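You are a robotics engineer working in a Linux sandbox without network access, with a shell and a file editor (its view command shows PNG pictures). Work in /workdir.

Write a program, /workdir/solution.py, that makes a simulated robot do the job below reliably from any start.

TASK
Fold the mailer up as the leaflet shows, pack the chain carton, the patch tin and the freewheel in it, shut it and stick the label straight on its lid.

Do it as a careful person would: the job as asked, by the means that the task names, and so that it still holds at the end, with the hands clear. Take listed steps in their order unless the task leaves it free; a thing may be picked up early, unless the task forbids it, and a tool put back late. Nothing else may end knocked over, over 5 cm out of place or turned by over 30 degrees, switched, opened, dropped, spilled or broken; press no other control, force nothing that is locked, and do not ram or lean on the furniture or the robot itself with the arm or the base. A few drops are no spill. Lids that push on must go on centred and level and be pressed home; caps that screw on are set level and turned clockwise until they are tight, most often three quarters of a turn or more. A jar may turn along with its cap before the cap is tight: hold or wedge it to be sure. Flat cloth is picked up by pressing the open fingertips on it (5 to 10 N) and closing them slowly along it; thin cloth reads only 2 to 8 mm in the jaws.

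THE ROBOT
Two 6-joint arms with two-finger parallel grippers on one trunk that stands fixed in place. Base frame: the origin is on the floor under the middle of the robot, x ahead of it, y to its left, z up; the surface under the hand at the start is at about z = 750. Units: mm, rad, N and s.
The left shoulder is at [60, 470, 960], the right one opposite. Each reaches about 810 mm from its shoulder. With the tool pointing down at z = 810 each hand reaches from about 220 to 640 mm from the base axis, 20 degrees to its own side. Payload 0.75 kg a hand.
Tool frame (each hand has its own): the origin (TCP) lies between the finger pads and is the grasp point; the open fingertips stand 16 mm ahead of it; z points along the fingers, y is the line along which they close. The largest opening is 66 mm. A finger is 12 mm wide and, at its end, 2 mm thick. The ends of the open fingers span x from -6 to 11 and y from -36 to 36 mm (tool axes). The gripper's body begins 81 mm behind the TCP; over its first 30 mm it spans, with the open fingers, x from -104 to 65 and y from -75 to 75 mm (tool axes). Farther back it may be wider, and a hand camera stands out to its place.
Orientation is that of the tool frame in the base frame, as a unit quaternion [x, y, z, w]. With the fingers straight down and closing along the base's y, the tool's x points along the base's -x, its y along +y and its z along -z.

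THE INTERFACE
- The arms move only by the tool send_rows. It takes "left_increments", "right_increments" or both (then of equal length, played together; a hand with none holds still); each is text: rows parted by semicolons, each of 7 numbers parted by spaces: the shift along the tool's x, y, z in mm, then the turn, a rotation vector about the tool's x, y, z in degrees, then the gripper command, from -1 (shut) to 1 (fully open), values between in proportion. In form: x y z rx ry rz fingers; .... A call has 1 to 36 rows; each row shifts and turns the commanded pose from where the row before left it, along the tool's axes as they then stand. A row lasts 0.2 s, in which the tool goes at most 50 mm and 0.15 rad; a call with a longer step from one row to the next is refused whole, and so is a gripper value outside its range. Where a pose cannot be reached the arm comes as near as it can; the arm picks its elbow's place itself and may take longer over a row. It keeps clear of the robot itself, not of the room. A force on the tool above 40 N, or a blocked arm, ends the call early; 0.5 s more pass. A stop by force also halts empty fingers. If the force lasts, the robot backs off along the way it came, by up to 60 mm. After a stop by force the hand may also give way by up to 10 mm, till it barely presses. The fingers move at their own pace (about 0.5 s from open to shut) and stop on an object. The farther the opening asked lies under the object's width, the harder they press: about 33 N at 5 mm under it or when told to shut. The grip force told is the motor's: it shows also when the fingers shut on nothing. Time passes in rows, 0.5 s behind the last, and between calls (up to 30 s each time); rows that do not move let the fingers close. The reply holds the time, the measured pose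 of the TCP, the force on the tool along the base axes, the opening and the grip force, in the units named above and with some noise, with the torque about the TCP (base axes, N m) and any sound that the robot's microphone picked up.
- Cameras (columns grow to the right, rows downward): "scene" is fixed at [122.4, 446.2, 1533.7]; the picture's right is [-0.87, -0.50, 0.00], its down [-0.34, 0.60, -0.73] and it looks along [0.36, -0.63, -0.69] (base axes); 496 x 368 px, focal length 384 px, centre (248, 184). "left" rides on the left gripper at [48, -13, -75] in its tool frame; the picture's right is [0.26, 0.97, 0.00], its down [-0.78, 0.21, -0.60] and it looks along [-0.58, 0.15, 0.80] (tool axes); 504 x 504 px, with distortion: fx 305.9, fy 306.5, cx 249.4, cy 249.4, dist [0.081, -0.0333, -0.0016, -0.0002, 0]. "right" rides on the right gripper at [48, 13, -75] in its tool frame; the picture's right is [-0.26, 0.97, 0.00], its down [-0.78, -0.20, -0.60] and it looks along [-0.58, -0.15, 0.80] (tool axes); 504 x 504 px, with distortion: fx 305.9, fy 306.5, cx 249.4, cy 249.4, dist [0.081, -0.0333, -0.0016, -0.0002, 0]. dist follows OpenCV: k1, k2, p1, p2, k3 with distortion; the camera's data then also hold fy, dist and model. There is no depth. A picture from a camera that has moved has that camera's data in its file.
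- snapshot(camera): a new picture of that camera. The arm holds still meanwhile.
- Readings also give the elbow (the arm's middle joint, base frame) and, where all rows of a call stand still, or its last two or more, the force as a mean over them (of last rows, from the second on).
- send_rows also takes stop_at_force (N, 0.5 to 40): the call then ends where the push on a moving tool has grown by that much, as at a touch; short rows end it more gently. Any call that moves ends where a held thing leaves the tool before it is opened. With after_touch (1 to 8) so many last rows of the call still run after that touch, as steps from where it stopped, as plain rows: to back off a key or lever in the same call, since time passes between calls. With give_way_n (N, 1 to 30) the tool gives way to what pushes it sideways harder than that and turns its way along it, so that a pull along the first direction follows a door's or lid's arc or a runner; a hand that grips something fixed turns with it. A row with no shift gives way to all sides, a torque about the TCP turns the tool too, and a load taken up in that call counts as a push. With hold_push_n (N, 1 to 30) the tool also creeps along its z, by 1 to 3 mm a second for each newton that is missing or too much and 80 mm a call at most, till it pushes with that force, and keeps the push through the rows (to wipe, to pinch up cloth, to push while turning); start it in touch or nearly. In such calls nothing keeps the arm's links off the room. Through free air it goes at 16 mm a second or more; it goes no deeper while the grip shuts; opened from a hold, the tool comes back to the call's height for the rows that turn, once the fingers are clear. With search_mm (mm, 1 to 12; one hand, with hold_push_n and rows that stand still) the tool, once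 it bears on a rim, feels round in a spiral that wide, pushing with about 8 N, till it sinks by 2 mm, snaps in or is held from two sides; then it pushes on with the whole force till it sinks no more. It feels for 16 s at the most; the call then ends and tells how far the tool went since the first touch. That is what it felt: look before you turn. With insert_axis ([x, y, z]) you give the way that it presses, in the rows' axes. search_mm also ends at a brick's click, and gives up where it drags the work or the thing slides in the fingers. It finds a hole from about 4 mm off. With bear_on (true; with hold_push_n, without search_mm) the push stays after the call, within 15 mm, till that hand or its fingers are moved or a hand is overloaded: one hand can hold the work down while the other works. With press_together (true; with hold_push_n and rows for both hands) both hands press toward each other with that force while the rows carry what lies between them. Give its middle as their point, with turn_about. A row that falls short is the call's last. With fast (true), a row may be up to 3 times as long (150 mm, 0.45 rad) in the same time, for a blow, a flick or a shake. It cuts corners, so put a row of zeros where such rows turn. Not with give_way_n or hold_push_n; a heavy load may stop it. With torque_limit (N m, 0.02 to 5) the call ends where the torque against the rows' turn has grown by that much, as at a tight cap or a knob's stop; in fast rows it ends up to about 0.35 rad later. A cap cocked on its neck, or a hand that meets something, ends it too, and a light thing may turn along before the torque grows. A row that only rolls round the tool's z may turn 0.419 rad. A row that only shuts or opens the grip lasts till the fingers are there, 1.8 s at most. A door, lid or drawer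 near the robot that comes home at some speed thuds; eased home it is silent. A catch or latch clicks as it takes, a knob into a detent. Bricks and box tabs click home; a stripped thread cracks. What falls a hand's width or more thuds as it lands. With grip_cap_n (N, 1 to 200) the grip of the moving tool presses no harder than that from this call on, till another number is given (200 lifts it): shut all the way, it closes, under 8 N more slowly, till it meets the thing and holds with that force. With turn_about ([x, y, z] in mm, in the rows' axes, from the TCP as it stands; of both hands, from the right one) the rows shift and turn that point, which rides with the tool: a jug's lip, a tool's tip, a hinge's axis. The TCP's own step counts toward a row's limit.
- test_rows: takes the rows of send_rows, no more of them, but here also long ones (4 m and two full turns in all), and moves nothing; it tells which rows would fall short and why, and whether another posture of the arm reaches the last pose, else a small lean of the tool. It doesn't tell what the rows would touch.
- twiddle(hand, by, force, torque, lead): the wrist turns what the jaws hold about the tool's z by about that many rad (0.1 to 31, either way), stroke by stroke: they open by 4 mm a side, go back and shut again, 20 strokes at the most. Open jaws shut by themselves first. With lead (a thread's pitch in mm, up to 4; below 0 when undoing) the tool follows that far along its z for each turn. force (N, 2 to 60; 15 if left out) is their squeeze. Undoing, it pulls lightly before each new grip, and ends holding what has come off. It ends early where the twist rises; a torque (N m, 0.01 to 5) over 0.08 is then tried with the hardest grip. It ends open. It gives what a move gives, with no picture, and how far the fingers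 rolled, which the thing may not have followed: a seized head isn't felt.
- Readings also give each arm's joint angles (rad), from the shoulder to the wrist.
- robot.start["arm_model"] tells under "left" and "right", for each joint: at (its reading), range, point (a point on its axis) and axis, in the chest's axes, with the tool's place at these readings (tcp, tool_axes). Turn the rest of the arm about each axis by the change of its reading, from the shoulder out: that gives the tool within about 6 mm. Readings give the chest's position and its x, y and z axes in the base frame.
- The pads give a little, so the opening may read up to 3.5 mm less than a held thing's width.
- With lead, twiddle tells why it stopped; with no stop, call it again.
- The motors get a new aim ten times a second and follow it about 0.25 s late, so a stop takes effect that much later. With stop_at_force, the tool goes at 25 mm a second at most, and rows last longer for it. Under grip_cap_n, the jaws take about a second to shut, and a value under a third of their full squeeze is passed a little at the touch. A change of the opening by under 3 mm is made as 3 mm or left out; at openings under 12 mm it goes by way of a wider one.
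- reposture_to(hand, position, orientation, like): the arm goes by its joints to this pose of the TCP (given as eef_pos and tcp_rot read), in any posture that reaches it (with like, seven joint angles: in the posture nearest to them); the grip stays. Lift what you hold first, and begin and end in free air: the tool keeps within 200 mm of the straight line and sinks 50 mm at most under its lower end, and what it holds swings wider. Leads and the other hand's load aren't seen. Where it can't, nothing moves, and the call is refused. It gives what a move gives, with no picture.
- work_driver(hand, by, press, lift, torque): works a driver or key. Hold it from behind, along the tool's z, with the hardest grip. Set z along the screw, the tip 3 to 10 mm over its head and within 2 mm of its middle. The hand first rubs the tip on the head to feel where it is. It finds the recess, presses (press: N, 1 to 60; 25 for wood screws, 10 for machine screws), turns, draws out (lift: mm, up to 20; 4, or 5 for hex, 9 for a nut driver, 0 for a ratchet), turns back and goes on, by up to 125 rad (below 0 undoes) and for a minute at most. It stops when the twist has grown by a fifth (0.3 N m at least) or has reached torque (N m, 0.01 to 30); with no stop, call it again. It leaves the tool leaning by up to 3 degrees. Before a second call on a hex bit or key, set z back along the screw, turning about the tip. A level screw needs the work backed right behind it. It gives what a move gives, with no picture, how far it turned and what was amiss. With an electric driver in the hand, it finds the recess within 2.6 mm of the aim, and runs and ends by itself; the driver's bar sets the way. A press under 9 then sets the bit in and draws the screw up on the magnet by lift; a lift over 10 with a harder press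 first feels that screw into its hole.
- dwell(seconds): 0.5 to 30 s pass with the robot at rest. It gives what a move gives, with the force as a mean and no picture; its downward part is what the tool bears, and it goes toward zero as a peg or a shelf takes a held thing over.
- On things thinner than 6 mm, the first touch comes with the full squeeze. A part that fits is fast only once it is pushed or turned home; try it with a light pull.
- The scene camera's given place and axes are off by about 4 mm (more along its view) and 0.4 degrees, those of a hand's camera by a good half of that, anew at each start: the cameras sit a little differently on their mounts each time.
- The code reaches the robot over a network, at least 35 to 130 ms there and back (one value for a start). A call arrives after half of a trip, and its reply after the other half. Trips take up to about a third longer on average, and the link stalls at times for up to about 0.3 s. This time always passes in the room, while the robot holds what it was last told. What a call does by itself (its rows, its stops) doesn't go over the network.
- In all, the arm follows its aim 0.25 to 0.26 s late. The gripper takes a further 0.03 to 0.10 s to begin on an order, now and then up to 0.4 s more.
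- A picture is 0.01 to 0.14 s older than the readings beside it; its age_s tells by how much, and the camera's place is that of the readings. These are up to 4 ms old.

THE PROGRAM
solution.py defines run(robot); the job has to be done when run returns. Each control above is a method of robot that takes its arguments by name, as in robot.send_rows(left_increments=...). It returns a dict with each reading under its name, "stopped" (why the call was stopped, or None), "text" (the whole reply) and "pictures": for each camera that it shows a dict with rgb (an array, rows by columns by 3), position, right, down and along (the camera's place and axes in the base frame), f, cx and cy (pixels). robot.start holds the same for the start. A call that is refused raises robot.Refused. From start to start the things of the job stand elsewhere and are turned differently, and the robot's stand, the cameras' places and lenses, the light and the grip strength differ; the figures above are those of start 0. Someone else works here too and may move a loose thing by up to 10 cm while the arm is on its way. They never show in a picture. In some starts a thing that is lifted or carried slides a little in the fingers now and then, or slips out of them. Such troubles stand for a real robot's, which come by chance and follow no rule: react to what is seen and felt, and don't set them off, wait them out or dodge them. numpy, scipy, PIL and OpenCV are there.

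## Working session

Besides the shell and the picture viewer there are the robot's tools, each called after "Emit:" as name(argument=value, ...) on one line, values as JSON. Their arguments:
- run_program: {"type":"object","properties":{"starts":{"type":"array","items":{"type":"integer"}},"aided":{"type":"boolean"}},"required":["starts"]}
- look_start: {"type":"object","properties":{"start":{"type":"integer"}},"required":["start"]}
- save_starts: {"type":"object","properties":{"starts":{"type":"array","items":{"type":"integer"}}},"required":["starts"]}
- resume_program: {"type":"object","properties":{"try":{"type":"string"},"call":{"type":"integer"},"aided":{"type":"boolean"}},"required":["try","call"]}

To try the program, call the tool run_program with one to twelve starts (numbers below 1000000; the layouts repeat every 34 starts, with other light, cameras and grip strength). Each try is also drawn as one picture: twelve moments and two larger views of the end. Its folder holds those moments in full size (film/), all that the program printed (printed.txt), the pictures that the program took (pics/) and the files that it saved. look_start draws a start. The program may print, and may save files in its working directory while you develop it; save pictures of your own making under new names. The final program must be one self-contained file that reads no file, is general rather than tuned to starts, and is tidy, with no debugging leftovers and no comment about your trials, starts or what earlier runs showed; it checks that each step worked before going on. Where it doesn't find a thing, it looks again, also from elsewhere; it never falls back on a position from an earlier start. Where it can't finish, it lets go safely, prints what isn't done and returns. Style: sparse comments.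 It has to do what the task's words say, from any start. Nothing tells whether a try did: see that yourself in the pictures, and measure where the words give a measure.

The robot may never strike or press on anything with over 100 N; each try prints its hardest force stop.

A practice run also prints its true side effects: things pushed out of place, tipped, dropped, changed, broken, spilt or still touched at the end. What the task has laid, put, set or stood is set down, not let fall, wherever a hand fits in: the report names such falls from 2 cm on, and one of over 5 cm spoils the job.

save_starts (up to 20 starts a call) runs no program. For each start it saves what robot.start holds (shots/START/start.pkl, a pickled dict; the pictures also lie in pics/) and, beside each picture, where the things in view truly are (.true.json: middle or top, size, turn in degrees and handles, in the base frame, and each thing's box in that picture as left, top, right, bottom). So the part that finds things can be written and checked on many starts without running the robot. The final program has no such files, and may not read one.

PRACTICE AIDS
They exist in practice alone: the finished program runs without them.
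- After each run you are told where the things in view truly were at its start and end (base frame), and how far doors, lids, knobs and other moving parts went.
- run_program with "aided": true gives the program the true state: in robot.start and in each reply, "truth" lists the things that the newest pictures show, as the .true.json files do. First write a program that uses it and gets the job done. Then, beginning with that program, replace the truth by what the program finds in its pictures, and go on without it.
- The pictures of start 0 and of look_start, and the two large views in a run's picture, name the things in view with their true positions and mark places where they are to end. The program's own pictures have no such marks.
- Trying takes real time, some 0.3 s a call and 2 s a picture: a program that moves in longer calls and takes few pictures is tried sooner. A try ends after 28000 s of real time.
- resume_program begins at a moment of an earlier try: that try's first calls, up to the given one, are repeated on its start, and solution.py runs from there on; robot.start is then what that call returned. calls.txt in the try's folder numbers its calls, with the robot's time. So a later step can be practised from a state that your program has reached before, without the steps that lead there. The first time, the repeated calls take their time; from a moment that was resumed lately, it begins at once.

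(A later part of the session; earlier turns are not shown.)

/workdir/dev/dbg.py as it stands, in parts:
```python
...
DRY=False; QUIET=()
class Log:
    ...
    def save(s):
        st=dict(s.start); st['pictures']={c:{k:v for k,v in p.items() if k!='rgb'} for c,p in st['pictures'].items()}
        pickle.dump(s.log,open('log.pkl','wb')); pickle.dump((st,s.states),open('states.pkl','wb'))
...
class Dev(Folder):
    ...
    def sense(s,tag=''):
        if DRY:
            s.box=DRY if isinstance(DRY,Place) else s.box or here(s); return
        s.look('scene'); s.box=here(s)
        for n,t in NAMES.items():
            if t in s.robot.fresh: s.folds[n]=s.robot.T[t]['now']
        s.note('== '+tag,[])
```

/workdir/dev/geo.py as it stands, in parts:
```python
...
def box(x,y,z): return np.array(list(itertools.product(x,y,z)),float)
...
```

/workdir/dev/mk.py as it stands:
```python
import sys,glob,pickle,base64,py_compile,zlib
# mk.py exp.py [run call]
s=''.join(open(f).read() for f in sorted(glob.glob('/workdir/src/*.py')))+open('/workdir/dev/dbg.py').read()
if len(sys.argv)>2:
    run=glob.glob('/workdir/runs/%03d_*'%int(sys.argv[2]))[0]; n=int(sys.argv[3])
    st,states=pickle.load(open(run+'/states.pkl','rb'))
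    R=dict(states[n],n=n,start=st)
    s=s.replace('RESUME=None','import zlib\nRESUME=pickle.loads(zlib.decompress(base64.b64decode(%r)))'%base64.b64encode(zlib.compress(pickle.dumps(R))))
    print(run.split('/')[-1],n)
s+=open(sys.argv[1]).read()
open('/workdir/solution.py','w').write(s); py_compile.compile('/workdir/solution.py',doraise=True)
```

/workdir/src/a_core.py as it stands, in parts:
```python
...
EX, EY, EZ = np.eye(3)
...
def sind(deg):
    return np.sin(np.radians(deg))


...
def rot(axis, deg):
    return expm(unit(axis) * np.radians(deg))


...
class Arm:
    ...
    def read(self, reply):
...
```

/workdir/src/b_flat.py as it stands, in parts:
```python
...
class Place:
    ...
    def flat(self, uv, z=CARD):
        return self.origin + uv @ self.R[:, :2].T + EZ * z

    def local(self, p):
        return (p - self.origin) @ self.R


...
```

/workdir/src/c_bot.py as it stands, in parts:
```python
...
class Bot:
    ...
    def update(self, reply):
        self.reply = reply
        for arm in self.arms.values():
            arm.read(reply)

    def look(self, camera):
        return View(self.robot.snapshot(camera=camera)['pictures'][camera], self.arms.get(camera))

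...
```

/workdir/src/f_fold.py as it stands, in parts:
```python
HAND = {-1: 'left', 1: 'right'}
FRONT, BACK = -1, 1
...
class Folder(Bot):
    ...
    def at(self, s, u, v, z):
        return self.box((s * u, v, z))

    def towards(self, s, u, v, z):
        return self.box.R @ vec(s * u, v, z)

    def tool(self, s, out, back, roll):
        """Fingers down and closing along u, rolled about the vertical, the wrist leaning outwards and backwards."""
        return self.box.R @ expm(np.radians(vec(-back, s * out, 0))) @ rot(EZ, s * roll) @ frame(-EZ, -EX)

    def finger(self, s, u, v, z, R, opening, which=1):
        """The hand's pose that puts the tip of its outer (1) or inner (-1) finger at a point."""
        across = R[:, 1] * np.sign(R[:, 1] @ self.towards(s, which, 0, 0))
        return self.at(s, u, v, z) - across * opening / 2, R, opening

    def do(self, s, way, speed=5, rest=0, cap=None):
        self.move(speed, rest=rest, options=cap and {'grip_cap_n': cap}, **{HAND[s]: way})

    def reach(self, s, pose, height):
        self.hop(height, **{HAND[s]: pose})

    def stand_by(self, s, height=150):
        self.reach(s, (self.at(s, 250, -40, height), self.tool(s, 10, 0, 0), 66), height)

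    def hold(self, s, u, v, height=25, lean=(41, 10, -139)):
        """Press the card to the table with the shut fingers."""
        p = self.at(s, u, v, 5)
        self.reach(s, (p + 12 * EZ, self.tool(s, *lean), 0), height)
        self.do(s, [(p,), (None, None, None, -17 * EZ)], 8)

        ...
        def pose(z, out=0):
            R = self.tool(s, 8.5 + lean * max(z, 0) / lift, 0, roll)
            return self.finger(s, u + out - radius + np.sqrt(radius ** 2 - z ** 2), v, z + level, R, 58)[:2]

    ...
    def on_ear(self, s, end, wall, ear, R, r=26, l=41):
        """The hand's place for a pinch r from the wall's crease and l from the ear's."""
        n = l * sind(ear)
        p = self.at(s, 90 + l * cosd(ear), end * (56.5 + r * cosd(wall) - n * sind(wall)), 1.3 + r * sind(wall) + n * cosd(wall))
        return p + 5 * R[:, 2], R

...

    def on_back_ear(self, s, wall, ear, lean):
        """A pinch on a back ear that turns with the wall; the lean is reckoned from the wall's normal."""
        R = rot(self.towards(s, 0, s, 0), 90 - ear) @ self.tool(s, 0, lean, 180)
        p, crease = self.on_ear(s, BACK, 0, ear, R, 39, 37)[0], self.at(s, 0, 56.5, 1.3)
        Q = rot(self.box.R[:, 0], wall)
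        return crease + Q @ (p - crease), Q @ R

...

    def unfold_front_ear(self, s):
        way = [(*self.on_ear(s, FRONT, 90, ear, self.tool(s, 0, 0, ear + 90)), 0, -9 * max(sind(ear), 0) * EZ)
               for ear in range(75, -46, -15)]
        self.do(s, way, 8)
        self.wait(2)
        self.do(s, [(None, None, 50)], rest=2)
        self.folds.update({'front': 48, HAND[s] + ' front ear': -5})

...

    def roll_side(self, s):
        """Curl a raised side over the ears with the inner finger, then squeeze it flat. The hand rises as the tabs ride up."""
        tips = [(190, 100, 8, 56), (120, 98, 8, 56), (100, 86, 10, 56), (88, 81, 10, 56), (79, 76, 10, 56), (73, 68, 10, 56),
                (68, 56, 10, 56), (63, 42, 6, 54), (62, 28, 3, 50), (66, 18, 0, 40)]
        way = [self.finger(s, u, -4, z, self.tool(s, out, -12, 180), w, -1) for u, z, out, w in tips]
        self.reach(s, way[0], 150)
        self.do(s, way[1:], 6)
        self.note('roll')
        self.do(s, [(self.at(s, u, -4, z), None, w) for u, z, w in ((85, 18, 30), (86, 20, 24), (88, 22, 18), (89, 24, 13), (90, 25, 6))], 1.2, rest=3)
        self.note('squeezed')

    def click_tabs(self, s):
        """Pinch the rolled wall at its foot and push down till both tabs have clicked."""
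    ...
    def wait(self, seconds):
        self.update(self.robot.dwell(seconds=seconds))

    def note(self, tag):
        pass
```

```bash
cd /workdir && python3 - <<'E'
import pickle,numpy as np
L=pickle.load(open('runs/068_start19/log.pkl','rb'))
for n,name,k,r in L:
    if n in(315,318,320):
        print(n,name,{a:(len(v) if isinstance(v,str) else v) for a,v in k.items()})
        print(r['text'][:1200])
        for t in r['truth']:
            if 'right' in t['name'] or 'lid' in t['name'] or 'back' in t['name']: print('   ',t['name'],t.get('now'))
E
python3 -c "
from PIL import Image
a=Image.open('/workdir/runs/068_start19/film/11_564s.png');print(a.size)
b=Image.open('/workdir/runs/068_start19/pics/362_scene.png');print(b.size)
m=Image.new('RGB',(1500,740));m.paste(a.resize((750,int(750*a.size[1]/a.size[0]))),(0,0));m.paste(b.crop((130,40,380,290)).resize((740,740),Image.LANCZOS),(750,0));m.save('/workdir/tmp/m.png')"
```

```text
315 send_rows {'right_increments': 1237}
clock: 550.1
left_eef_pos: [373.6, 98.5, 786.6]
left_tcp_rot: [0.967, 0.018, 0.255, -0.008]
left_force: [-4.6, -0.1, 9.5]
left_mean force: [-4.1, 0.11, 10.16]
left_wrist_torque: [-0.04, -0.23, 0.0]
left_gripper_width: 2.0
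left_grasp_force: 22.3
left_joint angles: [1.052, 0.611, 0.0, 1.744, -0.766, 0.689, -1.473]
left_elbow: [169.9, 277.9, 1171.8]
right_eef_pos: [342.7, -260.1, 912.0]
right_tcp_rot: [0.007, 0.998, 0.06, -0.006]
right_force: [7.3, 5.5, -1.9]
right_mean force: [6.85, 5.14, -2.56]
right_wrist_torque: [0.07, -0.23, 0.02]
right_gripper_width: 65.5
right_grasp_force: 0.1
right_joint angles: [0.578, 0.061, 0.0, 2.016, 0.127, 1.011, 0.527]
right_elbow: [125.2, -427.1, 1255.9]
right joints allow a turn about the tool's z of: [2.443, -3.491]
chest position: [-0.2, 0.1, 960.1]
chest axes: [[1.0, 0.0, 0.0002], [0.0, 1.0, 0.0], [-0.0002, 0.0, 1.0]]
    mailer left back ear 88.0
    mailer left lid wing 0.7
    mailer back wall 91.7
    mailer right inner wall 1.2
    mailer lid -0.2
318 send_rows {'right_increments': 1336}
clock: 556.7
left_eef_pos: [373.8, 98.7, 785.9]
left_tcp_rot: [0.967, 0.017, 0.255, -0.008]
left_force: [-4.1, -0.2, 9.7]
left_wrist_torque: [-0.01, -0.2, 0.05]
left_gripper_width: 2.0
left_grasp_force: 22.1
left_joint angles: [1.051, 0.611, 0.0, 1.744, -0.768, 0.689, -1.475]
left_elbow: [170.2, 277.9, 1171.2]
right_eef_pos: [365.7, -226.6, 854.2]
right_tcp_rot: [0.993, -0.006, 0.104, -0.052]
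right_force: [0.6, 1.0, 4.0]
right_wrist_torque: [-0.1, 0.2, -0.06]
right_gripper_width: 55.6
right_grasp_force: 0.1
right_joint angles: [0.702, 0.195, 0.0, 2.079, -0.094, 0.641, -2.36]
right_elbow: [149.0, -395.0, 1243.2]
right joints allow a turn about the tool's z of: [5.411, -0.698]
chest position: [-0.2, 0.1, 960.1]
chest axes: [[1.0, 0.0, 0.0002], [0.0, 1.0, 0.0], [-0.0002, 0.0, 1.0]]
    mailer left back ear 87.8
    mailer right inner wall 1.2
    mailer left lid wing 0.7
    mailer right wall top 1.2
    mailer back wall 92.3
    mailer right lid wing 0.6
320 send_rows {'right_increments': 1577}
clock: 563.5
left_eef_pos: [384.7, 111.7, 785.3]
left_tcp_rot: [0.966, 0.039, 0.256, -0.019]
left_force: [-3.3, 5.0, 5.3]
left_wrist_torque: [-0.26, -0.18, 0.02]
left_gripper_width: 2.7
left_grasp_force: 21.9
left_joint angles: [1.021, 0.613, 0.0, 1.744, -0.768, 0.703, -1.463]
left_elbow: [176.0, 281.1, 1171.1]
right_eef_pos: [374.4, -97.2, 825.0]
right_tcp_rot: [0.991, -0.004, 0.123, -0.042]
right_force: [1.0, 0.7, 5.6]
right_wrist_torque: [0.12, 0.03, 0.09]
right_gripper_width: 54.7
right_grasp_force: 0.0
right_joint angles: [0.93, 0.515, 0.0, 1.672, -0.216, 0.749, -2.059]
right_elbow: [178.7, -310.1, 1192.1]
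right joints allow a turn about the tool's z of: [5.061, -0.873]
chest position: [-0.3, 0.1, 960.1]
chest axes: [[1.0, 0.0, 0.0003], [0.0, 1.0, 0.0], [-0.0003, 0.0, 1.0]]
stops so far: 1, the hardest at 40 N
stopped in row 31 (right hand): the force on the tool passed its limit at 40 N (the readings are from after the stop); the commanded pose is now the measured one
    mailer right wall top 81.8
    mailer right inner wall 32.3
    mailer left back ear 96.8
    mailer right outer wall 57.6
    mailer right front ear 99.8
    mailer right back ear 120.7
    mailer right lid wing -0.4
(640, 400)
(496, 368)
```

View /workdir/tmp/m.png

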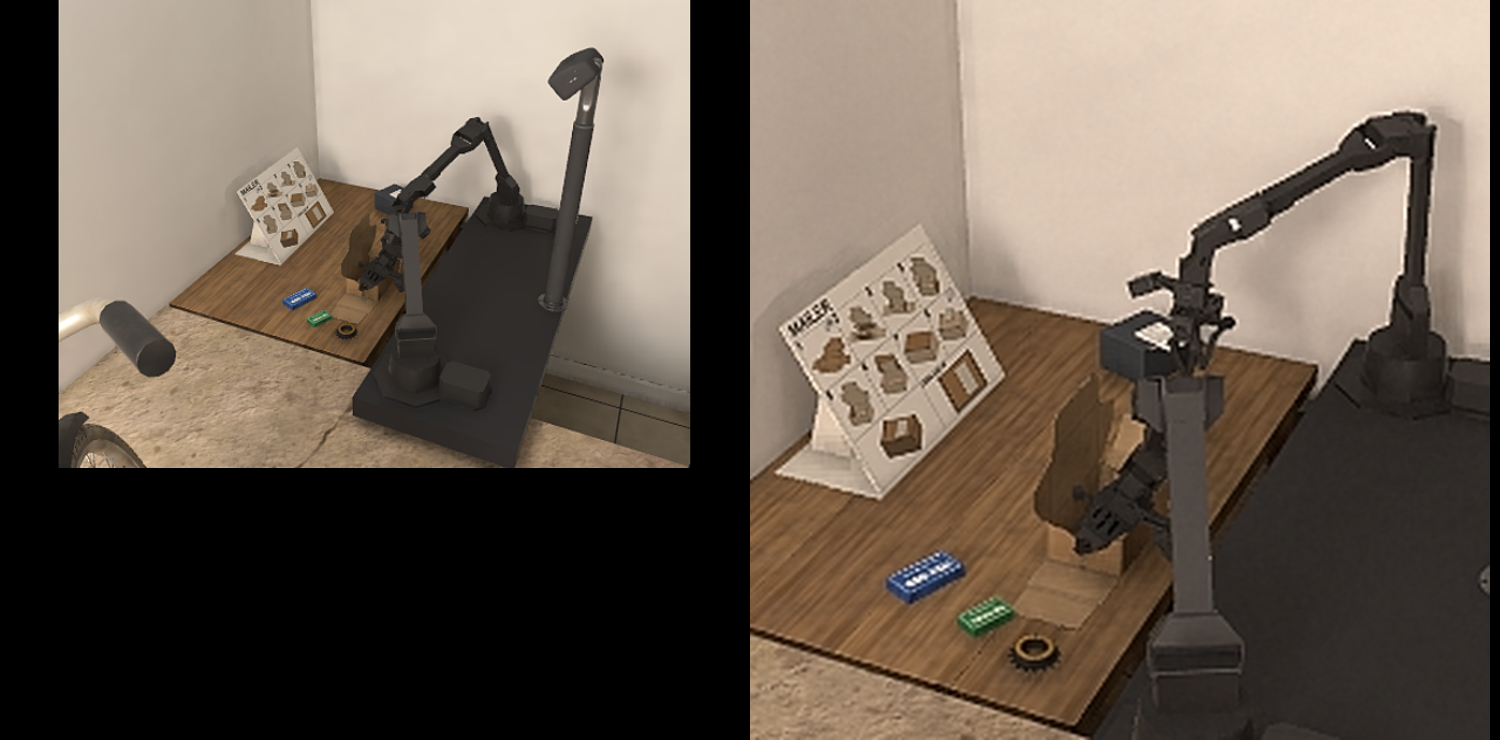

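```bash
cd /workdir && cat > dev/e35.py <<'E'
QUIET=()
def st(b):
    T=b.robot.T; print('     ',[T.get('mailer right '+x,{}).get('now') for x in ('outer wall','wall top','inner wall','front ear','back ear')],'L',b.box.local(b.arms['left'].pose[0]))
@guarded
def run(b,robot,V):
    s=1
    if DRY: b.folds.update({'right outer':0,'right top':0,'right inner':0})
    tips = [(190, 100, 8, 56), (120, 98, 8, 56), (100, 86, 10, 56), (88, 81, 10, 56), (79, 76, 10, 56), (73, 68, 10, 56),
            (68, 56, 10, 56), (65,49,8,55),(63, 42, 6, 54), (62, 35, 4, 52)]
    way = [b.finger(s, u, -4, z, b.tool(s, out, -12, 180), w, -1) for u, z, out, w in tips]
    b.reach(s, way[0], 150)
    for i,w in enumerate(way[1:]):
        b.do(s,[w],6); b.note('r%d'%i)
        if i in (1,4,6): b.look('right'); b.look('left')
E
python3 dev/mk.py dev/e35.py 68 316 && cat dev/show.py
```

```text
068_start19 316
# show.py n [scale] [cam]: the last n pictures of the newest run side by side, brightened
import cv2,glob,numpy as np,sys,os
r=sorted(glob.glob('/workdir/runs/*'),key=os.path.getmtime)[-1]; n=int(sys.argv[1]); k=float(sys.argv[2]) if len(sys.argv)>2 else 1
fs=[f for f in sorted(glob.glob(r+'/pics/*.png'),key=lambda f:int(f.split('/')[-1].split('_')[0])) if (sys.argv[3] in f.split('/')[-1] if len(sys.argv)>3 else 'scene' not in f)][-n:]
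ims=[cv2.imread(f) for f in fs]; c=min(len(ims),3 if len(ims)!=4 else 2)
while len(ims)%c: ims.append(ims[0]*0)
im=np.vstack([np.hstack(ims[i:i+c]) for i in range(0,len(ims),c)]); im=(255*(im/255.)**.75).astype(np.uint8)
cv2.imwrite('/workdir/tmp/m.png',cv2.resize(im,None,fx=k,fy=k,interpolation=cv2.INTER_CUBIC)); print([f.split('/')[-1] for f in fs])
```

Emit:
resume_program(try="068_start19", call=316, aided=true)

```text
start 19: the program ran to its end; ended at 569 s after 24 calls; force stops 1, the hardest at 40 N; side effects: spares box left front ear is still touched; spares box left back ear is still touched; spares box right inner is still touched; picture: runs/069_start19/film.png
truly, at the start (base frame, mm): mailer middle [372.0, -137.0, 751.0], turned -95.0 degrees; chain carton middle [560.0, 206.0, 759.0], turned 68.0 degrees; mailer inside top [376.0, -137.0, 753.0], turned -95.0 degrees; patch tin middle [429.0, 210.0, 758.0], turned 79.0 degrees; freewheel middle [348.0, 291.0, 758.0], turned 173.0 degrees; mailer left inner wall middle [390.0, 56.0, 751.0], turned to 0.0 degrees (shut 90.0, open 0.0); mailer left wall top middle [387.0, 22.0, 751.0], turned to 0.0 degrees (shut 90.0, open 0.0); mailer left outer wall middle [383.0, -13.0, 751.0], turned to -0.0 degrees (shut 90.0, open 0.0); mailer left front ear middle [296.0, -14.0, 751.0], turned to -0.0 degrees (shut 90.0, open 0.0); mailer front wall middle [284.0, -129.0, 751.0], turned to 0.0 degrees (shut 90.0, open 0.0); mailer right front ear middle [275.0, -243.0, 751.0], turned to -0.0 degrees (shut 90.0, open 0.0); mailer left back ear middle [469.0, -31.0, 751.0], turned to 0.0 degrees (shut 90.0, open 0.0); mailer right outer wall middle [360.0, -261.0, 751.0], turned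 to -0.0 degrees (shut 90.0, open 0.0); mailer back wall middle [460.0, -145.0, 751.0], turned to -0.0 degrees (shut 90.0, open 0.0); mailer right wall top middle [357.0, -296.0, 751.0], turned to 0.0 degrees (shut 90.0, open 0.0); mailer right back ear middle [447.0, -260.0, 751.0], turned to 0.0 degrees (shut 90.0, open 0.0)
truly, at the end (base frame, mm): mailer middle [381.0, 16.0, 751.0], turned -91.0 degrees; chain carton middle [560.0, 206.0, 759.0], turned 68.0 degrees; mailer inside top [385.0, 16.0, 753.0], turned -91.0 degrees; patch tin middle [452.0, 270.0, 758.0], turned 64.0 degrees; freewheel middle [348.0, 291.0, 758.0], turned 173.0 degrees; mailer right wall top middle [378.0, -105.0, 809.0], turned to 81.9 degrees (shut 90.0, open 0.0); mailer right inner wall middle [379.0, -72.0, 814.0], turned to 31.0 degrees (shut 90.0, open 0.0); mailer left front ear middle [350.0, 103.0, 782.0], turned to 96.8 degrees (shut 90.0, open 0.0); mailer left back ear middle [413.0, 103.0, 781.0], turned to 95.6 degrees (shut 90.0, open 0.0); mailer right outer wall middle [379.0, -93.0, 779.0], turned to 61.1 degrees (shut 90.0, open 0.0); mailer left outer wall middle [383.0, 141.0, 752.0], turned to 0.3 degrees (shut 90.0, open 0.0); mailer right front ear middle [347.0, -69.0, 782.0], turned to 99.6 degrees (shut 90.0, open 0.0); mailer right lid wing middle [431.0, -90.0, 870.0], turned to -0.8 degrees (shut 90.0, open 0.0); mailer left wall top middle [384.0, 176.0, 752.0], turned to 0.1 degrees (shut 90.0, open 0.0); mailer left lid wing middle [434.0, 120.0, 870.0], turned to 0.7 degrees (shut 90.0, open 0.0); mailer front wall middle [324.0, 17.0, 783.0], turned to 88.9 degrees (shut 90.0, open 0.0)
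truly, parts that move: mailer left inner wall turns from 90 (shut) to 0 (open) degrees: 0 at the start, 0 to 0 on the way, 0 at the end; mailer left wall top turns from 90 (shut) to 0 (open) degrees: 0 at the start, 0 to 0.1 on the way, 0.1 at the end; mailer left outer wall turns from 90 (shut) to 0 (open) degrees: -0 at the start, -0 to 0.6 on the way, 0.3 at the end; mailer left front ear turns from 90 (shut) to 0 (open) degrees: -0 at the start, -0 to 97.2 on the way, 96.8 at the end; mailer front wall turns from 90 (shut) to 0 (open) degrees: 0 at the start, 0 to 89.7 on the way, 88.9 at the end; mailer right front ear turns from 90 (shut) to 0 (open) degrees: -0 at the start, -0 to 102.5 on the way, 99.6 at the end; mailer left back ear turns from 90 (shut) to 0 (open) degrees: 0 at the start, 0 to 95.9 on the way, 95.6 at the end; mailer right outer wall turns from 90 (shut) to 0 (open) degrees: -0 at the start, -0 to 61.1 on the way, 61.1 at the end
320 r0 r [160.    4.1  98.2] e[12.3  7.7  4.1] F[22 -9 10] w52 [380 7 751 y-89 t0] BW92 FW89 LBE91 LFE90 RIW23 ROW46 RWT23 
322 r1 r [141.4   1.2  79.6] e[13.8  4.7 -1.6] F[21 -8  6] w53 [380 14 751 y-91 t0] FW89 LBE95 LFE95 RFE87 RIW29 ROW30 RWT53 
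326 r2 r [117.   -1.8  78.5] e[1.4 1.7 2.3] F[ 6 -5  3] w56 [380 15 751 y-91 t0] LBE96 LFE97 RBE102 RIW24 ROW48 RWT64 
328 r3 r [106.5  -2.4  74.4] e[-0.   1.1  3.3] F[ 6 -4  4] w56 [380 15 751 y-91 t0] LBE96 LFE97 RBE102 RIW26 ROW54 RWT70 
330 r4 r [100.1  -2.   67.2] e[-0.5  1.5  4. ] F[ 6 -3  4] w56 [379 15 751 y-91 t0] LBE96 LFE97 RBE102 RIW26 ROW56 RWT80 
334 r5 r [94.3  0.  62.6] e[-1.3  3.5 11.5] F[14 -9 16] w54 [379 15 751 y-91 t0] LBE96 LFE97 RBE102 RIW26 ROW58 RWT87 
336 r6 r [92.1  0.5 63.5] e[-0.1  4.1 18.3] F[ 21 -15  20] w53 [380 15 751 y-91 t0] LBE96 LFE97 RBE113 RIW28 ROW59 RWT85 
FAILED stopped in row 2 (right hand): the force on the tool passed its limit at 40 N (the readings are from after the stop); the commanded pose is now the measured one
```

```bash
cd /workdir && python3 - <<'E'
import re
s=open('src/f_fold.py').read()
old=s[s.index("        tips = [(190, 100, 8, 56)"):s.index("        self.note('roll')")]
new='''        tips = [(218, 50, 8, 56), (194, 70, 8, 56), (168, 93, 8, 56), (141, 106, 8, 56), (116, 104, 8, 56), (100, 88, 10, 56), (88, 81, 10, 56),
                (79, 76, 10, 56), (73, 68, 10, 56), (68, 56, 10, 56), (63, 42, 6, 54), (62, 28, 3, 50), (66, 18, 0, 40)]
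        way = [self.finger(s, u, -4, z, self.tool(s, out, -12, 180), w, -1) for u, z, out, w in tips]
        self.reach(s, way[0], 150)
        for pose in way[1:]:
            self.do(s, [pose], 6)
            self.note('r')
'''
s=s.replace(old,new); open('src/f_fold.py','w').write(s)
E
cat > dev/e35.py <<'E'
QUIET=()
@guarded
def run(b,robot,V):
    if DRY: b.folds.update({'right outer':0,'right top':0,'right inner':0})
    b.roll_side(1); b.look('right'); b.click_tabs(1); b.sense()
E
python3 dev/mk.py dev/e35.py 68 316 && python3 dev/dry.py
```

```text
068_start19 316
FAILED the tabs do not click
```

Emit:
resume_program(try="068_start19", call=316, aided=true)

```text
start 19: the program ran to its end; ended at 567 s after 14 calls; force stops 1, the hardest at 40 N; side effects: spares box left front ear is still touched; spares box left back ear is still touched; spares box right inner is still touched; picture: runs/070_start19/film.png
truly, at the start (base frame, mm): mailer middle [372.0, -137.0, 751.0], turned -95.0 degrees; chain carton middle [560.0, 206.0, 759.0], turned 68.0 degrees; mailer inside top [376.0, -137.0, 753.0], turned -95.0 degrees; patch tin middle [429.0, 210.0, 758.0], turned 79.0 degrees; freewheel middle [348.0, 291.0, 758.0], turned 173.0 degrees; mailer left inner wall middle [390.0, 56.0, 751.0], turned to 0.0 degrees (shut 90.0, open 0.0); mailer left wall top middle [387.0, 22.0, 751.0], turned to 0.0 degrees (shut 90.0, open 0.0); mailer left outer wall middle [383.0, -13.0, 751.0], turned to -0.0 degrees (shut 90.0, open 0.0); mailer left front ear middle [296.0, -14.0, 751.0], turned to -0.0 degrees (shut 90.0, open 0.0); mailer front wall middle [284.0, -129.0, 751.0], turned to 0.0 degrees (shut 90.0, open 0.0); mailer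 right front ear middle [275.0, -243.0, 751.0], turned to -0.0 degrees (shut 90.0, open 0.0); mailer left back ear middle [469.0, -31.0, 751.0], turned to 0.0 degrees (shut 90.0, open 0.0); mailer right outer wall middle [360.0, -261.0, 751.0], turned to -0.0 degrees (shut 90.0, open 0.0); mailer back wall middle [460.0, -145.0, 751.0], turned to -0.0 degrees (shut 90.0, open 0.0); mailer right wall top middle [357.0, -296.0, 751.0], turned to 0.0 degrees (shut 90.0, open 0.0); mailer right back ear middle [447.0, -260.0, 751.0], turned to 0.0 degrees (shut 90.0, open 0.0)
truly, at the end (base frame, mm): mailer middle [386.0, 23.0, 752.0], turned -90.0 degrees; chain carton middle [560.0, 206.0, 759.0], turned 68.0 degrees; mailer inside top [390.0, 23.0, 753.0], turned -90.0 degrees; patch tin middle [454.0, 279.0, 758.0], turned 63.0 degrees; freewheel middle [348.0, 291.0, 758.0], turned 173.0 degrees; mailer left front ear middle [354.0, 109.0, 782.0], turned to 99.5 degrees (shut 90.0, open 0.0); mailer left back ear middle [417.0, 110.0, 781.0], turned to 98.3 degrees (shut 90.0, open 0.0); mailer right inner wall middle [387.0, -114.0, 836.0], turned to 28.1 degrees (shut 90.0, open 0.0); mailer left outer wall middle [386.0, 148.0, 752.0], turned to 0.4 degrees (shut 90.0, open 0.0); mailer right wall top middle [387.0, -113.0, 802.0], turned to 13.6 degrees (shut 90.0, open 0.0); mailer left wall top middle [386.0, 183.0, 752.0], turned to 0.1 degrees (shut 90.0, open 0.0); mailer right lid wing middle [438.0, -82.0, 870.0], turned to 1.7 degrees (shut 90.0, open 0.0); mailer front wall middle [329.0, 23.0, 783.0], turned to 89.1 degrees (shut 90.0, open 0.0); mailer left lid wing middle [438.0, 129.0, 870.0], turned to 0.7 degrees (shut 90.0, open 0.0); mailer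 back wall middle [442.0, 24.0, 783.0], turned to 92.1 degrees (shut 90.0, open 0.0); mailer right outer wall middle [387.0, -91.0, 775.0], turned to 49.1 degrees (shut 90.0, open 0.0)
truly, parts that move: mailer left inner wall turns from 90 (shut) to 0 (open) degrees: 0 at the start, 0 to 0 on the way, 0 at the end; mailer left wall top turns from 90 (shut) to 0 (open) degrees: 0 at the start, 0 to 0.1 on the way, 0.1 at the end; mailer left outer wall turns from 90 (shut) to 0 (open) degrees: -0 at the start, -0 to 0.8 on the way, 0.4 at the end; mailer left front ear turns from 90 (shut) to 0 (open) degrees: -0 at the start, -0 to 102.4 on the way, 99.5 at the end; mailer front wall turns from 90 (shut) to 0 (open) degrees: 0 at the start, 0 to 89.5 on the way, 89.1 at the end; mailer right front ear turns from 90 (shut) to 0 (open) degrees: -0 at the start, -0 to -0 on the way, -0 at the end; mailer left back ear turns from 90 (shut) to 0 (open) degrees: 0 at the start, 0 to 100.6 on the way, 98.3 at the end; mailer right outer wall turns from 90 (shut) to 0 (open) degrees: -0 at the start, -0 to 49.1 on the way, 49.1 at the end
320 r r [222.1  -2.6  64.3] e[ 0.3  1.  -1.8] F[ 0  0 -7] w56 [372 -3 751 y-89 t0] BW92 FW89 LBE88 LFE88 
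322 r r [197.   -2.9  89.4] e[1.3 0.7 0.3] F[ 0  1 -6] w55 [372 -3 751 y-89 t0] BW92 FW89 LBE88 LFE88 
324 r r [174.5  -0.9 102.9] e[5.8 2.7 0.8] F[12 -5  2] w54 [374 -2 753 y-89 t1] BW92 FW89 LBE88 LFE88 RIW5 RWT5 
326 r r [156.2   0.7  99.9] e[12.4  4.3 -0.2] F[21 -9  6] w53 [380 14 752 y-91 t0] BW92 FW89 LBE96 LFE97 RIW12 RWT11 
328 r r [145.6   7.9  92.3] e[18.  11.4  9.1] F[ 34 -10  19] w50 [384 22 751 y-90 t0] BW92 FW89 LBE100 LFE102 RIW28 RWT16 
FAILED stopped in row 2 (right hand): the force on the tool passed its limit at 40 N (the readings are from after the stop); the commanded pose is now the measured one
```

```bash
cd /workdir && for r in 063 064 065 066; do echo == $r; cut -c1-200 runs/${r}_*/printed.txt | head -12; done; tail -12 runs/066_*/printed.txt | cut -c1-200
```

```text
== 063
241 a r [83.7 -1.3 21.8] e[-2.3  2.7  3.8] F[ 7 -4  3] w40 [383 -30 751 y-92 t0] FW89 LFE-20 RFE89 RIW58 ROW89 RWT96 
243 sq r [81.7 -2.1 22.7] e[-3.3  1.9  3.7] F[ 6 -3  3] w30 [383 -30 751 y-92 t0] FW89 LFE-20 RFE89 RIW59 ROW89 RWT97 
245 sq r [83.2 -2.6 23.2] e[-2.8  1.4  2.2] F[-10   6  -5] w25 [383 -30 751 y-92 t0] FW89 LFE-20 RFE90 RIW62 ROW89 RWT98 
247 sq r [85.7 -2.7 25. ] e[-2.3  1.3  2. ] F[-12   8  -7] w20 [383 -30 751 y-92 t0] FW89 LFE-20 RFE89 RIW80 ROW89 RWT86 
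249 sq r [87.6 -2.9 26.7] e[-1.4  1.1  1.7] F[-13   7  -7] w15 [383 -30 751 y-92 t0] FW89 LFE-20 RFE90 RIW96 ROW89 RWT75 
251 sq r [90.4 -3.2 27.6] e[0. 0. 0.] F[ 5 -2  0] w10 [384 -30 751 y-92 t0] FW89 LFE-20 RFE90 RIW109 ROW90 RWT69 
253 sq r [90.5 -3.  27.3] e[0.5 1.  1.3] F[-3  3  8] w8 [384 -30 751 y-92 t0] FW89 LFE-20 RFE90 RIW109 ROW90 RWT71 
255 open r [90.3 -4.2 25.7] e[ 0.3 -0.2 -0.3] F[-3  2  0] w40 [384 -30 751 y-92 t0] FW89 LFE-20 RFE90 RIW109 ROW90 RWT69 
== 064
257 a r [88.  -4.1 95. ] e[-2.  -0.1  0. ] F[-2  3 -4] w0 [384 -30 751 y-92 t0] FW89 LFE-20 RIW109 ROW90 RWT69 
259 a r [87.7 -3.3 70.9] e[-0.3  0.7  0.9] F[-1  0  4] w0 [384 -30 751 y-92 t0] FW89 LFE-20 RIW109 ROW90 RWT69 
261 pushed 10 r [87.8 -3.3 70. ] e[-0.2  0.7 -0. ] F[-2  2 13] w0 [384 -30 751 y-92 t0] FW89 LFE-20 RIW109 ROW90 RWT70 
None 263 pushed 20 r [88.  -3.2 69.9] e[-0.   0.8 -0.1] F[-7  5 22] w0 [384 -30 751 y-92 t0] FW89 LFE-20 RIW108 ROW90 RWT70 
None 265 pushed 30 r [88.3 -3.  69.8] e[ 0.3  1.  -0.2] F[-2  3 26] w0 [384 -31 752 y-92 t0] FW89 LFE-20 RIW109 ROW90 RWT70 
None 267 pushed 40 r [88.8 -3.  69.8] e[ 0.8  1.  -0.2] F[-3  6 32] w0 [384 -31 752 y-92 t0] FW89 LFE-20 RIW108 ROW90 RWT70 
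None FAILED stopped in row 3 (right hand): the force on the tool passed its limit at 42 N (the readings are from after the stop); the commanded pose is now the measured one
== 065
257 a r [ 87.6  -4.4 110.3] e[-2.4 -0.4  0.3] F[ 0  1 -6] w40 [384 -30 751 y-92 t0] FW89 LFE-20 RFE90 RIW109 ROW90 RWT69 
262 ==  [384 -30 751 y-92 t0] FW89 LFE-20 RBE102 RFE90 RIW109 ROW90 RWT69 
DRY ok right (87, 10, 5)
DRY ok right (90, 56, 30)
== 066
257 a r [91.2 -5.4  7.2] e[ 1.2 -1.3 -0.8] F[ 3 -1  4] w24 [384 -30 751 y-92 t0] FW89 LFE-20 RFE90 RIW109 ROW90 RWT69 
   [89.8, 69.4, 109.2] tab u85.4 z2.4 w 23.8 g 0.0 
   [89.9, 69.4, 109.2] tab u85.4 z2.4 w 11.9 g 0.0 
   [89.9, 69.3, 109.6] tab u85.7 z2.4 w 10.4 g 2.8 
   [90.0, 70.1, 110.0] tab u87.0 z2.3 w 8.6 g 9.2 
   [90.0, 70.1, 110.0] tab u87.0 z2.3 w 8.6 g 8.8 
   [90.0, 70.1, 110.0] tab u87.0 z2.3 w 8.8 g 9.4 
   [89.9, 71.0, 109.1] tab u87.0 z2.2 w 8.6 g 8.7 
   [89.7, 78.6, 101.7] tab u87.0 z1.4 w 8.3 g 22.0 
   [90.0, 80.6, 99.8] tab u87.0 z1.1 w 8.3 g 21.9 heard: click, click
   [89.9, 80.8, 99.6] tab u87.0 z1.1 w 8.3 g 21.4 
   [89.6, 80.8, 98.5] tab u85.8 z1.1 w 30.2 g 0.1 
   [89.9, 69.3, 109.6] tab u85.7 z2.4 w 10.4 g 2.8 
   [90.0, 70.1, 110.0] tab u87.0 z2.3 w 8.6 g 9.2 
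   [90.0, 70.1, 110.0] tab u87.0 z2.3 w 8.6 g 8.8 
   [90.0, 70.1, 110.0] tab u87.0 z2.3 w 8.8 g 9.4 
   [89.9, 71.0, 109.1] tab u87.0 z2.2 w 8.6 g 8.7 
   [89.7, 78.6, 101.7] tab u87.0 z1.4 w 8.3 g 22.0 
   [90.0, 80.6, 99.8] tab u87.0 z1.1 w 8.3 g 21.9 heard: click, click
   [89.9, 80.8, 99.6] tab u87.0 z1.1 w 8.3 g 21.4 
   [89.6, 80.8, 98.5] tab u85.8 z1.1 w 30.2 g 0.1 
   [89.7, 81.2, 99.1] tab u86.9 z1.1 w 8.6 g 13.5 
   [89.7, 81.2, 99.2] tab u87.0 z1.1 w 8.6 g 13.3 
   [89.6, 81.3, 98.0] tab u85.8 z1.1 w 29.5 g 0.1 
```

```bash
cd /workdir && python3 - <<'E'
s=open('src/f_fold.py').read()
old=s[s.index("    def on_back_ear("):s.index("    def unfold_front_ear(")]
new='''    def about_back(self, pose, angle):
        crease, Q = self.at(1, 0, 56.5, 1.3), rot(self.box.R[:, 0], angle)
        return crease + Q @ (pose[0] - crease), Q @ pose[1]

    def raise_back(self, s):
        """Turn the back wall up by an ear. The wrist has room for some 45 degrees at a time, so it takes a new grip."""
        wall, name = 0, HAND[s] + ' back ear'
        for ear, r in ((76, 39), (76, 37), (88, 33)):
            R = rot(self.towards(s, 0, s, 0), 90 - ear) @ self.tool(s, 0, 15 + wall, 180)
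            p, R = grip = self.about_back((self.on_ear(s, BACK, 0, ear, R, r, 39)[0], R), wall)
            inwards = self.towards(s, -1, 0, 0) * 39 * sind(self.folds[name] - ear) / 2
            if not wall:
                self.reach(s, (p + inwards - 25 * R[:, 2], R, 44), 80)
            self.do(s, [(p + inwards, R, 44, 0 * EZ), (p, None, 0)], 8, rest=4)
            self.note('pinched')
            self.do(s, [(*self.about_back(grip, a), 0, -3 * EZ) for a in np.linspace(0, 47, 7)[1:]], 5, rest=1)
            self.note('turned')
            if ear < 80:
                self.wait(8)
                self.do(s, [(*self.about_back(grip, 35), 0, 0 * EZ), (None, None, 44)], 8, rest=2)
                wall = self.folds['back'] = (wall + 34) / 2
                self.folds[name] = 84
                self.note('free')
        self.do(s, [(self.about_back(grip, 90 - wall)[0], None, None, -14 * EZ)], 4, rest=2)
        self.note('stop')
        self.do(s, [(*self.about_back(self.arms[HAND[s]].pose, -7), None, -5 * EZ)], rest=2)
        self.folds['back'] = 86
        self.note('eased')

'''
s=s.replace(old,new)
s=s.replace("way = [self.finger(s, u, -4, z, self.tool(s, out, -12, 180), w, -1) for u, z, out, w in tips]","way = [self.finger(s, u, np.interp(z, (50, 85), (-4, 12)), z, self.tool(s, out, -12, 180), w, -1) for u, z, out, w in tips]")
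open('src/f_fold.py','w').write(s)
E
cat > dev/e34.py <<'E'
QUIET=()
@guarded
def run(b,robot,V):
    b.hold(1,45,4,150,(15,-15,177)); b.sense(); b.raise_back(-1)
    b.do(1,[(None,None,None,0*EZ),(b.at(1,52,-4,50),),(b.at(1,100,-20,135),)],15); b.stand_by(1,150); b.sense('back')
    if not DRY and not 78<b.folds['back']<90: return
    if DRY: b.folds.update({'right outer':0,'right top':0,'right inner':0})
    b.roll_side(1); b.look('right'); b.click_tabs(1); b.sense()
E
python3 dev/mk.py dev/e34.py 67 277 && python3 dev/dry.py
```

```text
067_start19 277
FAILED the tabs do not click
DRY b.hold(1,45,4,150,(15,-15,17 | self.do(s, [(p,), (None, None, Non -> r:rail|right inner 4
DRY b.hold(1,45,4,150,(15,-15,17 | self.do(s, [(*self.about_back(grip -> r:rail|right inner 4 l:rail|r:rail 11
DRY b.do(1,[(None,None,None,0*EZ | b.do(1,[(None,None,None,0*EZ),(b.a -> r:rail|right inner 4 l:rail|r:rail 12
```

Emit:
resume_program(try="067_start19", call=277, aided=true)

```text
start 19: the program ran to its end; ended at 568 s after 58 calls; force stops 1, the hardest at 40 N; side effects: spares box left back ear is still touched; spares box right roll is still touched; picture: runs/071_start19/film.png
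truly, at the start (base frame, mm): mailer middle [372.0, -137.0, 751.0], turned -95.0 degrees; chain carton middle [560.0, 206.0, 759.0], turned 68.0 degrees; mailer inside top [376.0, -137.0, 753.0], turned -95.0 degrees; patch tin middle [429.0, 210.0, 758.0], turned 79.0 degrees; freewheel middle [348.0, 291.0, 758.0], turned 173.0 degrees; mailer left inner wall middle [390.0, 56.0, 751.0], turned to 0.0 degrees (shut 90.0, open 0.0); mailer left wall top middle [387.0, 22.0, 751.0], turned to 0.0 degrees (shut 90.0, open 0.0); mailer left outer wall middle [383.0, -13.0, 751.0], turned to -0.0 degrees (shut 90.0, open 0.0); mailer left front ear middle [296.0, -14.0, 751.0], turned to -0.0 degrees (shut 90.0, open 0.0); mailer front wall middle [284.0, -129.0, 751.0], turned to 0.0 degrees (shut 90.0, open 0.0); mailer right front ear middle [275.0, -243.0, 751.0], turned to -0.0 degrees (shut 90.0, open 0.0); mailer left back ear middle [469.0, -31.0, 751.0], turned to 0.0 degrees (shut 90.0, open 0.0); mailer right outer wall middle [360.0, -261.0, 751.0], turned to -0.0 degrees (shut 90.0, open 0.0); mailer back wall middle [460.0, -145.0, 751.0], turned to -0.0 degrees (shut 90.0, open 0.0); mailer right wall top middle [357.0, -296.0, 751.0], turned to 0.0 degrees (shut 90.0, open 0.0); mailer right back ear middle [447.0, -260.0, 751.0], turned to 0.0 degrees (shut 90.0, open 0.0)
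truly, at the end (base frame, mm): mailer middle [367.0, 19.0, 751.0], turned -90.0 degrees; chain carton middle [560.0, 206.0, 759.0], turned 68.0 degrees; mailer inside top [371.0, 19.0, 753.0], turned -90.0 degrees; patch tin middle [450.0, 255.0, 758.0], turned 72.0 degrees; freewheel middle [348.0, 291.0, 758.0], turned 173.0 degrees; mailer left back ear middle [424.0, 104.0, 790.0], turned to 100.2 degrees (shut 90.0, open 0.0); mailer right wall top middle [367.0, -70.0, 816.0], turned to 71.0 degrees (shut 90.0, open 0.0); mailer right outer wall middle [367.0, -74.0, 783.0], turned to 91.0 degrees (shut 90.0, open 0.0); mailer right back ear middle [423.0, -64.0, 790.0], turned to 106.8 degrees (shut 90.0, open 0.0); mailer left front ear middle [336.0, 109.0, 782.0], turned to 89.0 degrees (shut 90.0, open 0.0); mailer right inner wall middle [367.0, -38.0, 827.0], turned to -1.0 degrees (shut 90.0, open 0.0); mailer left outer wall middle [368.0, 144.0, 752.0], turned to 0.0 degrees (shut 90.0, open 0.0); mailer left wall top middle [368.0, 178.0, 752.0], turned to 0.1 degrees (shut 90.0, open 0.0); mailer back wall middle [444.0, 18.0, 776.0], turned to 51.2 degrees (shut 90.0, open 0.0); mailer right lid wing middle [498.0, -88.0, 843.0], turned to 0.6 degrees (shut 90.0, open 0.0); mailer left lid wing middle [499.0, 123.0, 843.0], turned to 0.7 degrees (shut 90.0, open 0.0)
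truly, parts that move: mailer left inner wall turns from 90 (shut) to 0 (open) degrees: 0 at the start, 0 to 0 on the way, 0 at the end; mailer left wall top turns from 90 (shut) to 0 (open) degrees: 0 at the start, 0 to 0.1 on the way, 0.1 at the end; mailer left outer wall turns from 90 (shut) to 0 (open) degrees: -0 at the start, -0 to 0.6 on the way, 0 at the end; mailer left front ear turns from 90 (shut) to 0 (open) degrees: -0 at the start, -0 to 90.1 on the way, 89 at the end; mailer front wall turns from 90 (shut) to 0 (open) degrees: 0 at the start, 0 to 89.7 on the way, 89.2 at the end; mailer right front ear turns from 90 (shut) to 0 (open) degrees: -0 at the start, -0 to 124.2 on the way, 110.4 at the end; mailer left back ear turns from 90 (shut) to 0 (open) degrees: 0 at the start, 0 to 100.3 on the way, 100.2 at the end; mailer right outer wall turns from 90 (shut) to 0 (open) degrees: -0 at the start, -0 to 91.4 on the way, 91 at the end
 32.9] e[ 1.8  1.3 -1.5] F[10 13  0] w2 [372 -4 751 y-89 t0] FW90 LFE90 RFE92 ROW48 
288 turned l [-97.9  58.4  51.7] e[0.3 0.5 0.2] F[ 7  7 -3] w2 [370 -3 751 y-88 t0] BW46 FW90 LFE90 RFE92 ROW48 
291 free l [-97.7  68.6  50.2] e[0.6 0.2 0.1] F[-6 -6  2] w44 [369 -3 751 y-88 t0] BW17 FW90 LFE90 RFE92 ROW48 
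293 pinched l [-98.4  80.8  49.7] e[0.1 1.3 6.1] F[-1 -2  1] w2 [370 -3 752 y-88 t0] BW20 FW90 LFE90 RFE92 ROW48 
295 turned l [-98.4  44.4  55.2] e[-0.   3.1  8.3] F[6 6 3] w2 [370 -4 751 y-88 t0] BW60 FW90 LFE90 RFE92 ROW48 
298 free l [-98.1  51.6  48.6] e[ 0.3  0.6 -0.5] F[-2 -2  2] w44 [370 -4 751 y-88 t0] BW25 FW90 LFE90 RFE92 ROW48 
300 pinched l [-90.8  70.6  45.8] e[ 0.4  2.4 -0.1] F[-12 -13   2] w2 [370 -4 751 y-88 t0] BW24 FW90 LFE90 RFE92 ROW48 
302 turned l [-91.   32.5  44.3] e[0.2 0.6 4.1] F[6 4 2] w2 [370 -4 751 y-88 t0] BW71 FW90 LFE90 RFE92 ROW48 
304 stop l [-90.8  19.9  32.8] e[ 0.4 -1.4  1.7] F[ 2  1 18] w2 [370 -4 751 y-88 t0] BW89 FW90 LFE90 RFE92 ROW48 
306 eased l [-90.9  22.9  35.8] e[-0.1 -1.1 -1.3] F[ 0 -1 -4] w2 [370 -4 751 y-88 t0] BW83 FW90 LFE89 RFE92 ROW48 
311 == back [372 -3 753 y-88 t1] BW82 FW90 LBE88 LFE89 
315 r r [221.6   8.7  67.3] e[-0.1  3.1  1.2] F[ 6 -6  2] w56 [373 -4 754 y-88 t2] BW81 FW90 LBE88 LFE89 
317 r r [197.1  15.7  89.6] e[1.4 3.3 0.4] F[ 6 -5  2] w56 [374 -4 754 y-87 t2] BW81 LBE87 LFE89 ROW59 
319 r r [170.4  16.1 102.5] e[1.7 3.7 0.4] F[ 6 -6  1] w56 [374 -4 754 y-87 t2] BW81 LBE87 LFE89 RIW2 ROW71 RWT2 
321 r r [144.4  16.9 100.6] e[0.7 4.5 0.4] F[ 7 -6  1] w56 [375 -4 754 y-87 t2] BW81 LBE87 LFE89 RIW3 ROW82 RWT4 
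323 r r [128.3  17.2  84.2] e[0.7 4.7 1. ] F[ 6 -5  3] w56 [375 -4 754 y-87 t2] LBE87 LFE89 RFE92 RIW4 ROW90 RWT4 
325 r r [119.6  16.9  77.3] e[4.  6.2 1.2] F[ 9 -6  3] w55 [375 -2 754 y-87 t2] LBE88 LFE89 RFE92 RIW6 ROW90 RWT9 
327 r r [109.2  14.2  72.4] e[2.6 5.8 1.3] F[11 -7  5] w55 [367 8 751 y-88 t0] BW51 LBE97 LFE89 RFE97 RIW5 ROW91 RWT9 
329 r r [107.6  14.7  68.1] e[ 7.1 10.   4.9] F[15 -6  9] w54 [366 10 751 y-89 t0] BW51 LBE97 LFE89 RFE113 RIW3 ROW91 RWT12 
331 r r [102.5  15.6  67.6] e[ 6.9 16.3 16.5] F[12 -1 20] w54 [367 13 751 y-89 t0] BW51 FW89 LBE98 LFE89 RFE117 RIW2 ROW91 RWT22 
333 r r [97.6 21.8 65.9] e[ 7.8 25.5 26.7] F[23 -4 24] w53 [367 14 751 y-89 t0] BW51 LBE98 LFE89 RFE123 RIW-5 ROW91 RWT71 
FAILED stopped in row 3 (right hand): the force on the tool passed its limit at 40 N (the readings are from after the stop); the commanded pose is now the measured one
```

```bash
cd /workdir && python3 - <<'E'
import pickle,numpy as np
L=pickle.load(open('runs/071_start19/log.pkl','rb'))
for n,name,k,r in L:
    if 304<=n<=331 and 'left_eef_pos' in r:
        print(n,r['clock'],r['left_eef_pos'],r['left_force'],r['left_gripper_width'],r['left_grasp_force'],r['stopped'],[l for l in r['text'].split('\n') if not l.startswith(('left','right','chest','clock'))])
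E
```

```text
304 533.1 [381.5, 99.6, 791.4] [1.2, -1.8, 18.5] 2.0 22.4 None []
306 534.7 [384.8, 98.2, 796.0] [-1.3, -0.5, -4.5] 2.0 21.8 None []
308 538.8 [385.7, 98.6, 796.8] [-0.3, -0.4, -2.3] 2.0 21.9 None []
310 544.9 [386.5, 98.0, 798.3] [0.0, -1.6, -2.9] 2.0 21.4 None []
313 551.8 [387.1, 98.1, 799.8] [0.4, -0.9, -1.4] 2.0 22.1 None []
315 553.7 [387.3, 98.1, 800.1] [0.0, -1.6, -1.1] 2.0 22.0 None []
317 555.5 [387.6, 98.3, 800.3] [0.1, -1.2, -1.8] 2.0 22.2 None []
319 557.2 [387.7, 98.2, 800.2] [1.4, -0.2, -1.1] 2.0 21.8 None []
321 558.9 [387.8, 98.2, 800.4] [-0.1, -1.0, -1.7] 2.0 21.7 None []
323 560.3 [387.9, 98.2, 800.5] [0.7, -0.3, -1.1] 2.0 22.4 None []
325 561.6 [389.0, 99.3, 800.7] [1.4, 0.6, -2.2] 2.2 22.1 None []
327 562.6 [391.9, 102.7, 800.7] [2.0, 2.6, 0.7] 3.8 22.2 None []
329 563.7 [392.8, 104.0, 800.9] [2.7, 3.3, -1.6] 3.2 21.9 None []
331 565.0 [394.7, 106.1, 800.7] [3.3, 4.8, 0.8] 3.2 22.8 None []
```

```bash
cd /workdir && python3 - <<'E'
s=open('src/f_fold.py').read()
old=s[s.index("        self.do(s, [(self.about_back(grip, 90 - wall)[0]"):s.index("    def unfold_front_ear(")]
new='''        self.do(s, [(self.about_back(grip, 91 - wall)[0], None, None, -16 * EZ)], 4, rest=2)
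        self.note('stop')
        firm = (*self.arms[HAND[s]].aim, None, -18 * EZ)
        self.do(s, [(*self.about_back(self.arms[HAND[s]].pose, -5), None, -8 * EZ)], rest=2)
        self.folds['back'] = 86
        self.note('eased')
        return firm

'''
s=s.replace(old,new)
old=s[s.index("    def roll_side("):s.index("        self.note('roll')")]
new='''    def inner_finger(self, s, tips):
        return [self.finger(s, u, -2, z, self.tool(s, out, -12, 180), w, -1) for u, z, out, w in tips]

    def upright_side(self, s):
        way = self.inner_finger(s, [(u, z, 10, 56) for u, z in ((218, 50), (194, 70), (168, 93), (141, 106), (116, 106), (101, 101))])
        self.reach(s, way[0], 150)
        self.do(s, way[1:], 7)
        self.note('upright')

    def roll_side(self, s):
        """Curl an upright side over the ears with the inner finger, then squeeze it flat. The hand rises as the tabs ride up."""
        for pose in self.inner_finger(s, [(88, 98, 12, 56), (78, 93, 12, 56), (69, 85, 12, 56), (63, 75, 12, 56), (61, 63, 12, 56),
                                          (61, 52, 10, 56), (61, 42, 6, 54), (62, 28, 3, 50), (66, 18, 0, 40)]):
            self.do(s, [pose], 6)
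            self.note('r')
'''
s=s.replace(old,new)
open('src/f_fold.py','w').write(s)
E
cat > dev/e36.py <<'E'
QUIET=()
@guarded
def run(b,robot,V):
    s=-1; firm=(*b.arms['left'].aim,None,-18*EZ); firm=(firm[0]+b.towards(1,0,-1,-1),)+firm[1:]
    b.do(s, [(*b.about_back(b.arms[HAND[s]].pose, -5), None, -8 * EZ)], rest=2); b.note('eased')
    b.do(1,[(None,None,None,0*EZ),(b.at(1,52,-4,50),),(b.at(1,100,-20,135),)],15); b.stand_by(1,150); b.sense('back')
    if not DRY and not 78<b.folds['back']<90: return
    if DRY: b.folds.update({'right outer':0,'right top':0,'right inner':0})
    b.upright_side(1); b.do(-1,[firm],rest=2); b.note('firm'); b.roll_side(1); b.look('right'); b.click_tabs(1); b.sense()
E
python3 dev/mk.py dev/e36.py 71 304 && python3 dev/dry.py
```

```text
071_start19 304
FAILED the tabs do not click
DRY b.do(s, [(*b.about_back(b.ar | b.do(s, [(*b.about_back(b.arms[HAN -> r:rail|right inner 3 l:rail|r:rail 12
DRY b.do(1,[(None,None,None,0*EZ | b.do(1,[(None,None,None,0*EZ),(b.a -> r:rail|right inner 4 l:rail|r:rail 11
```

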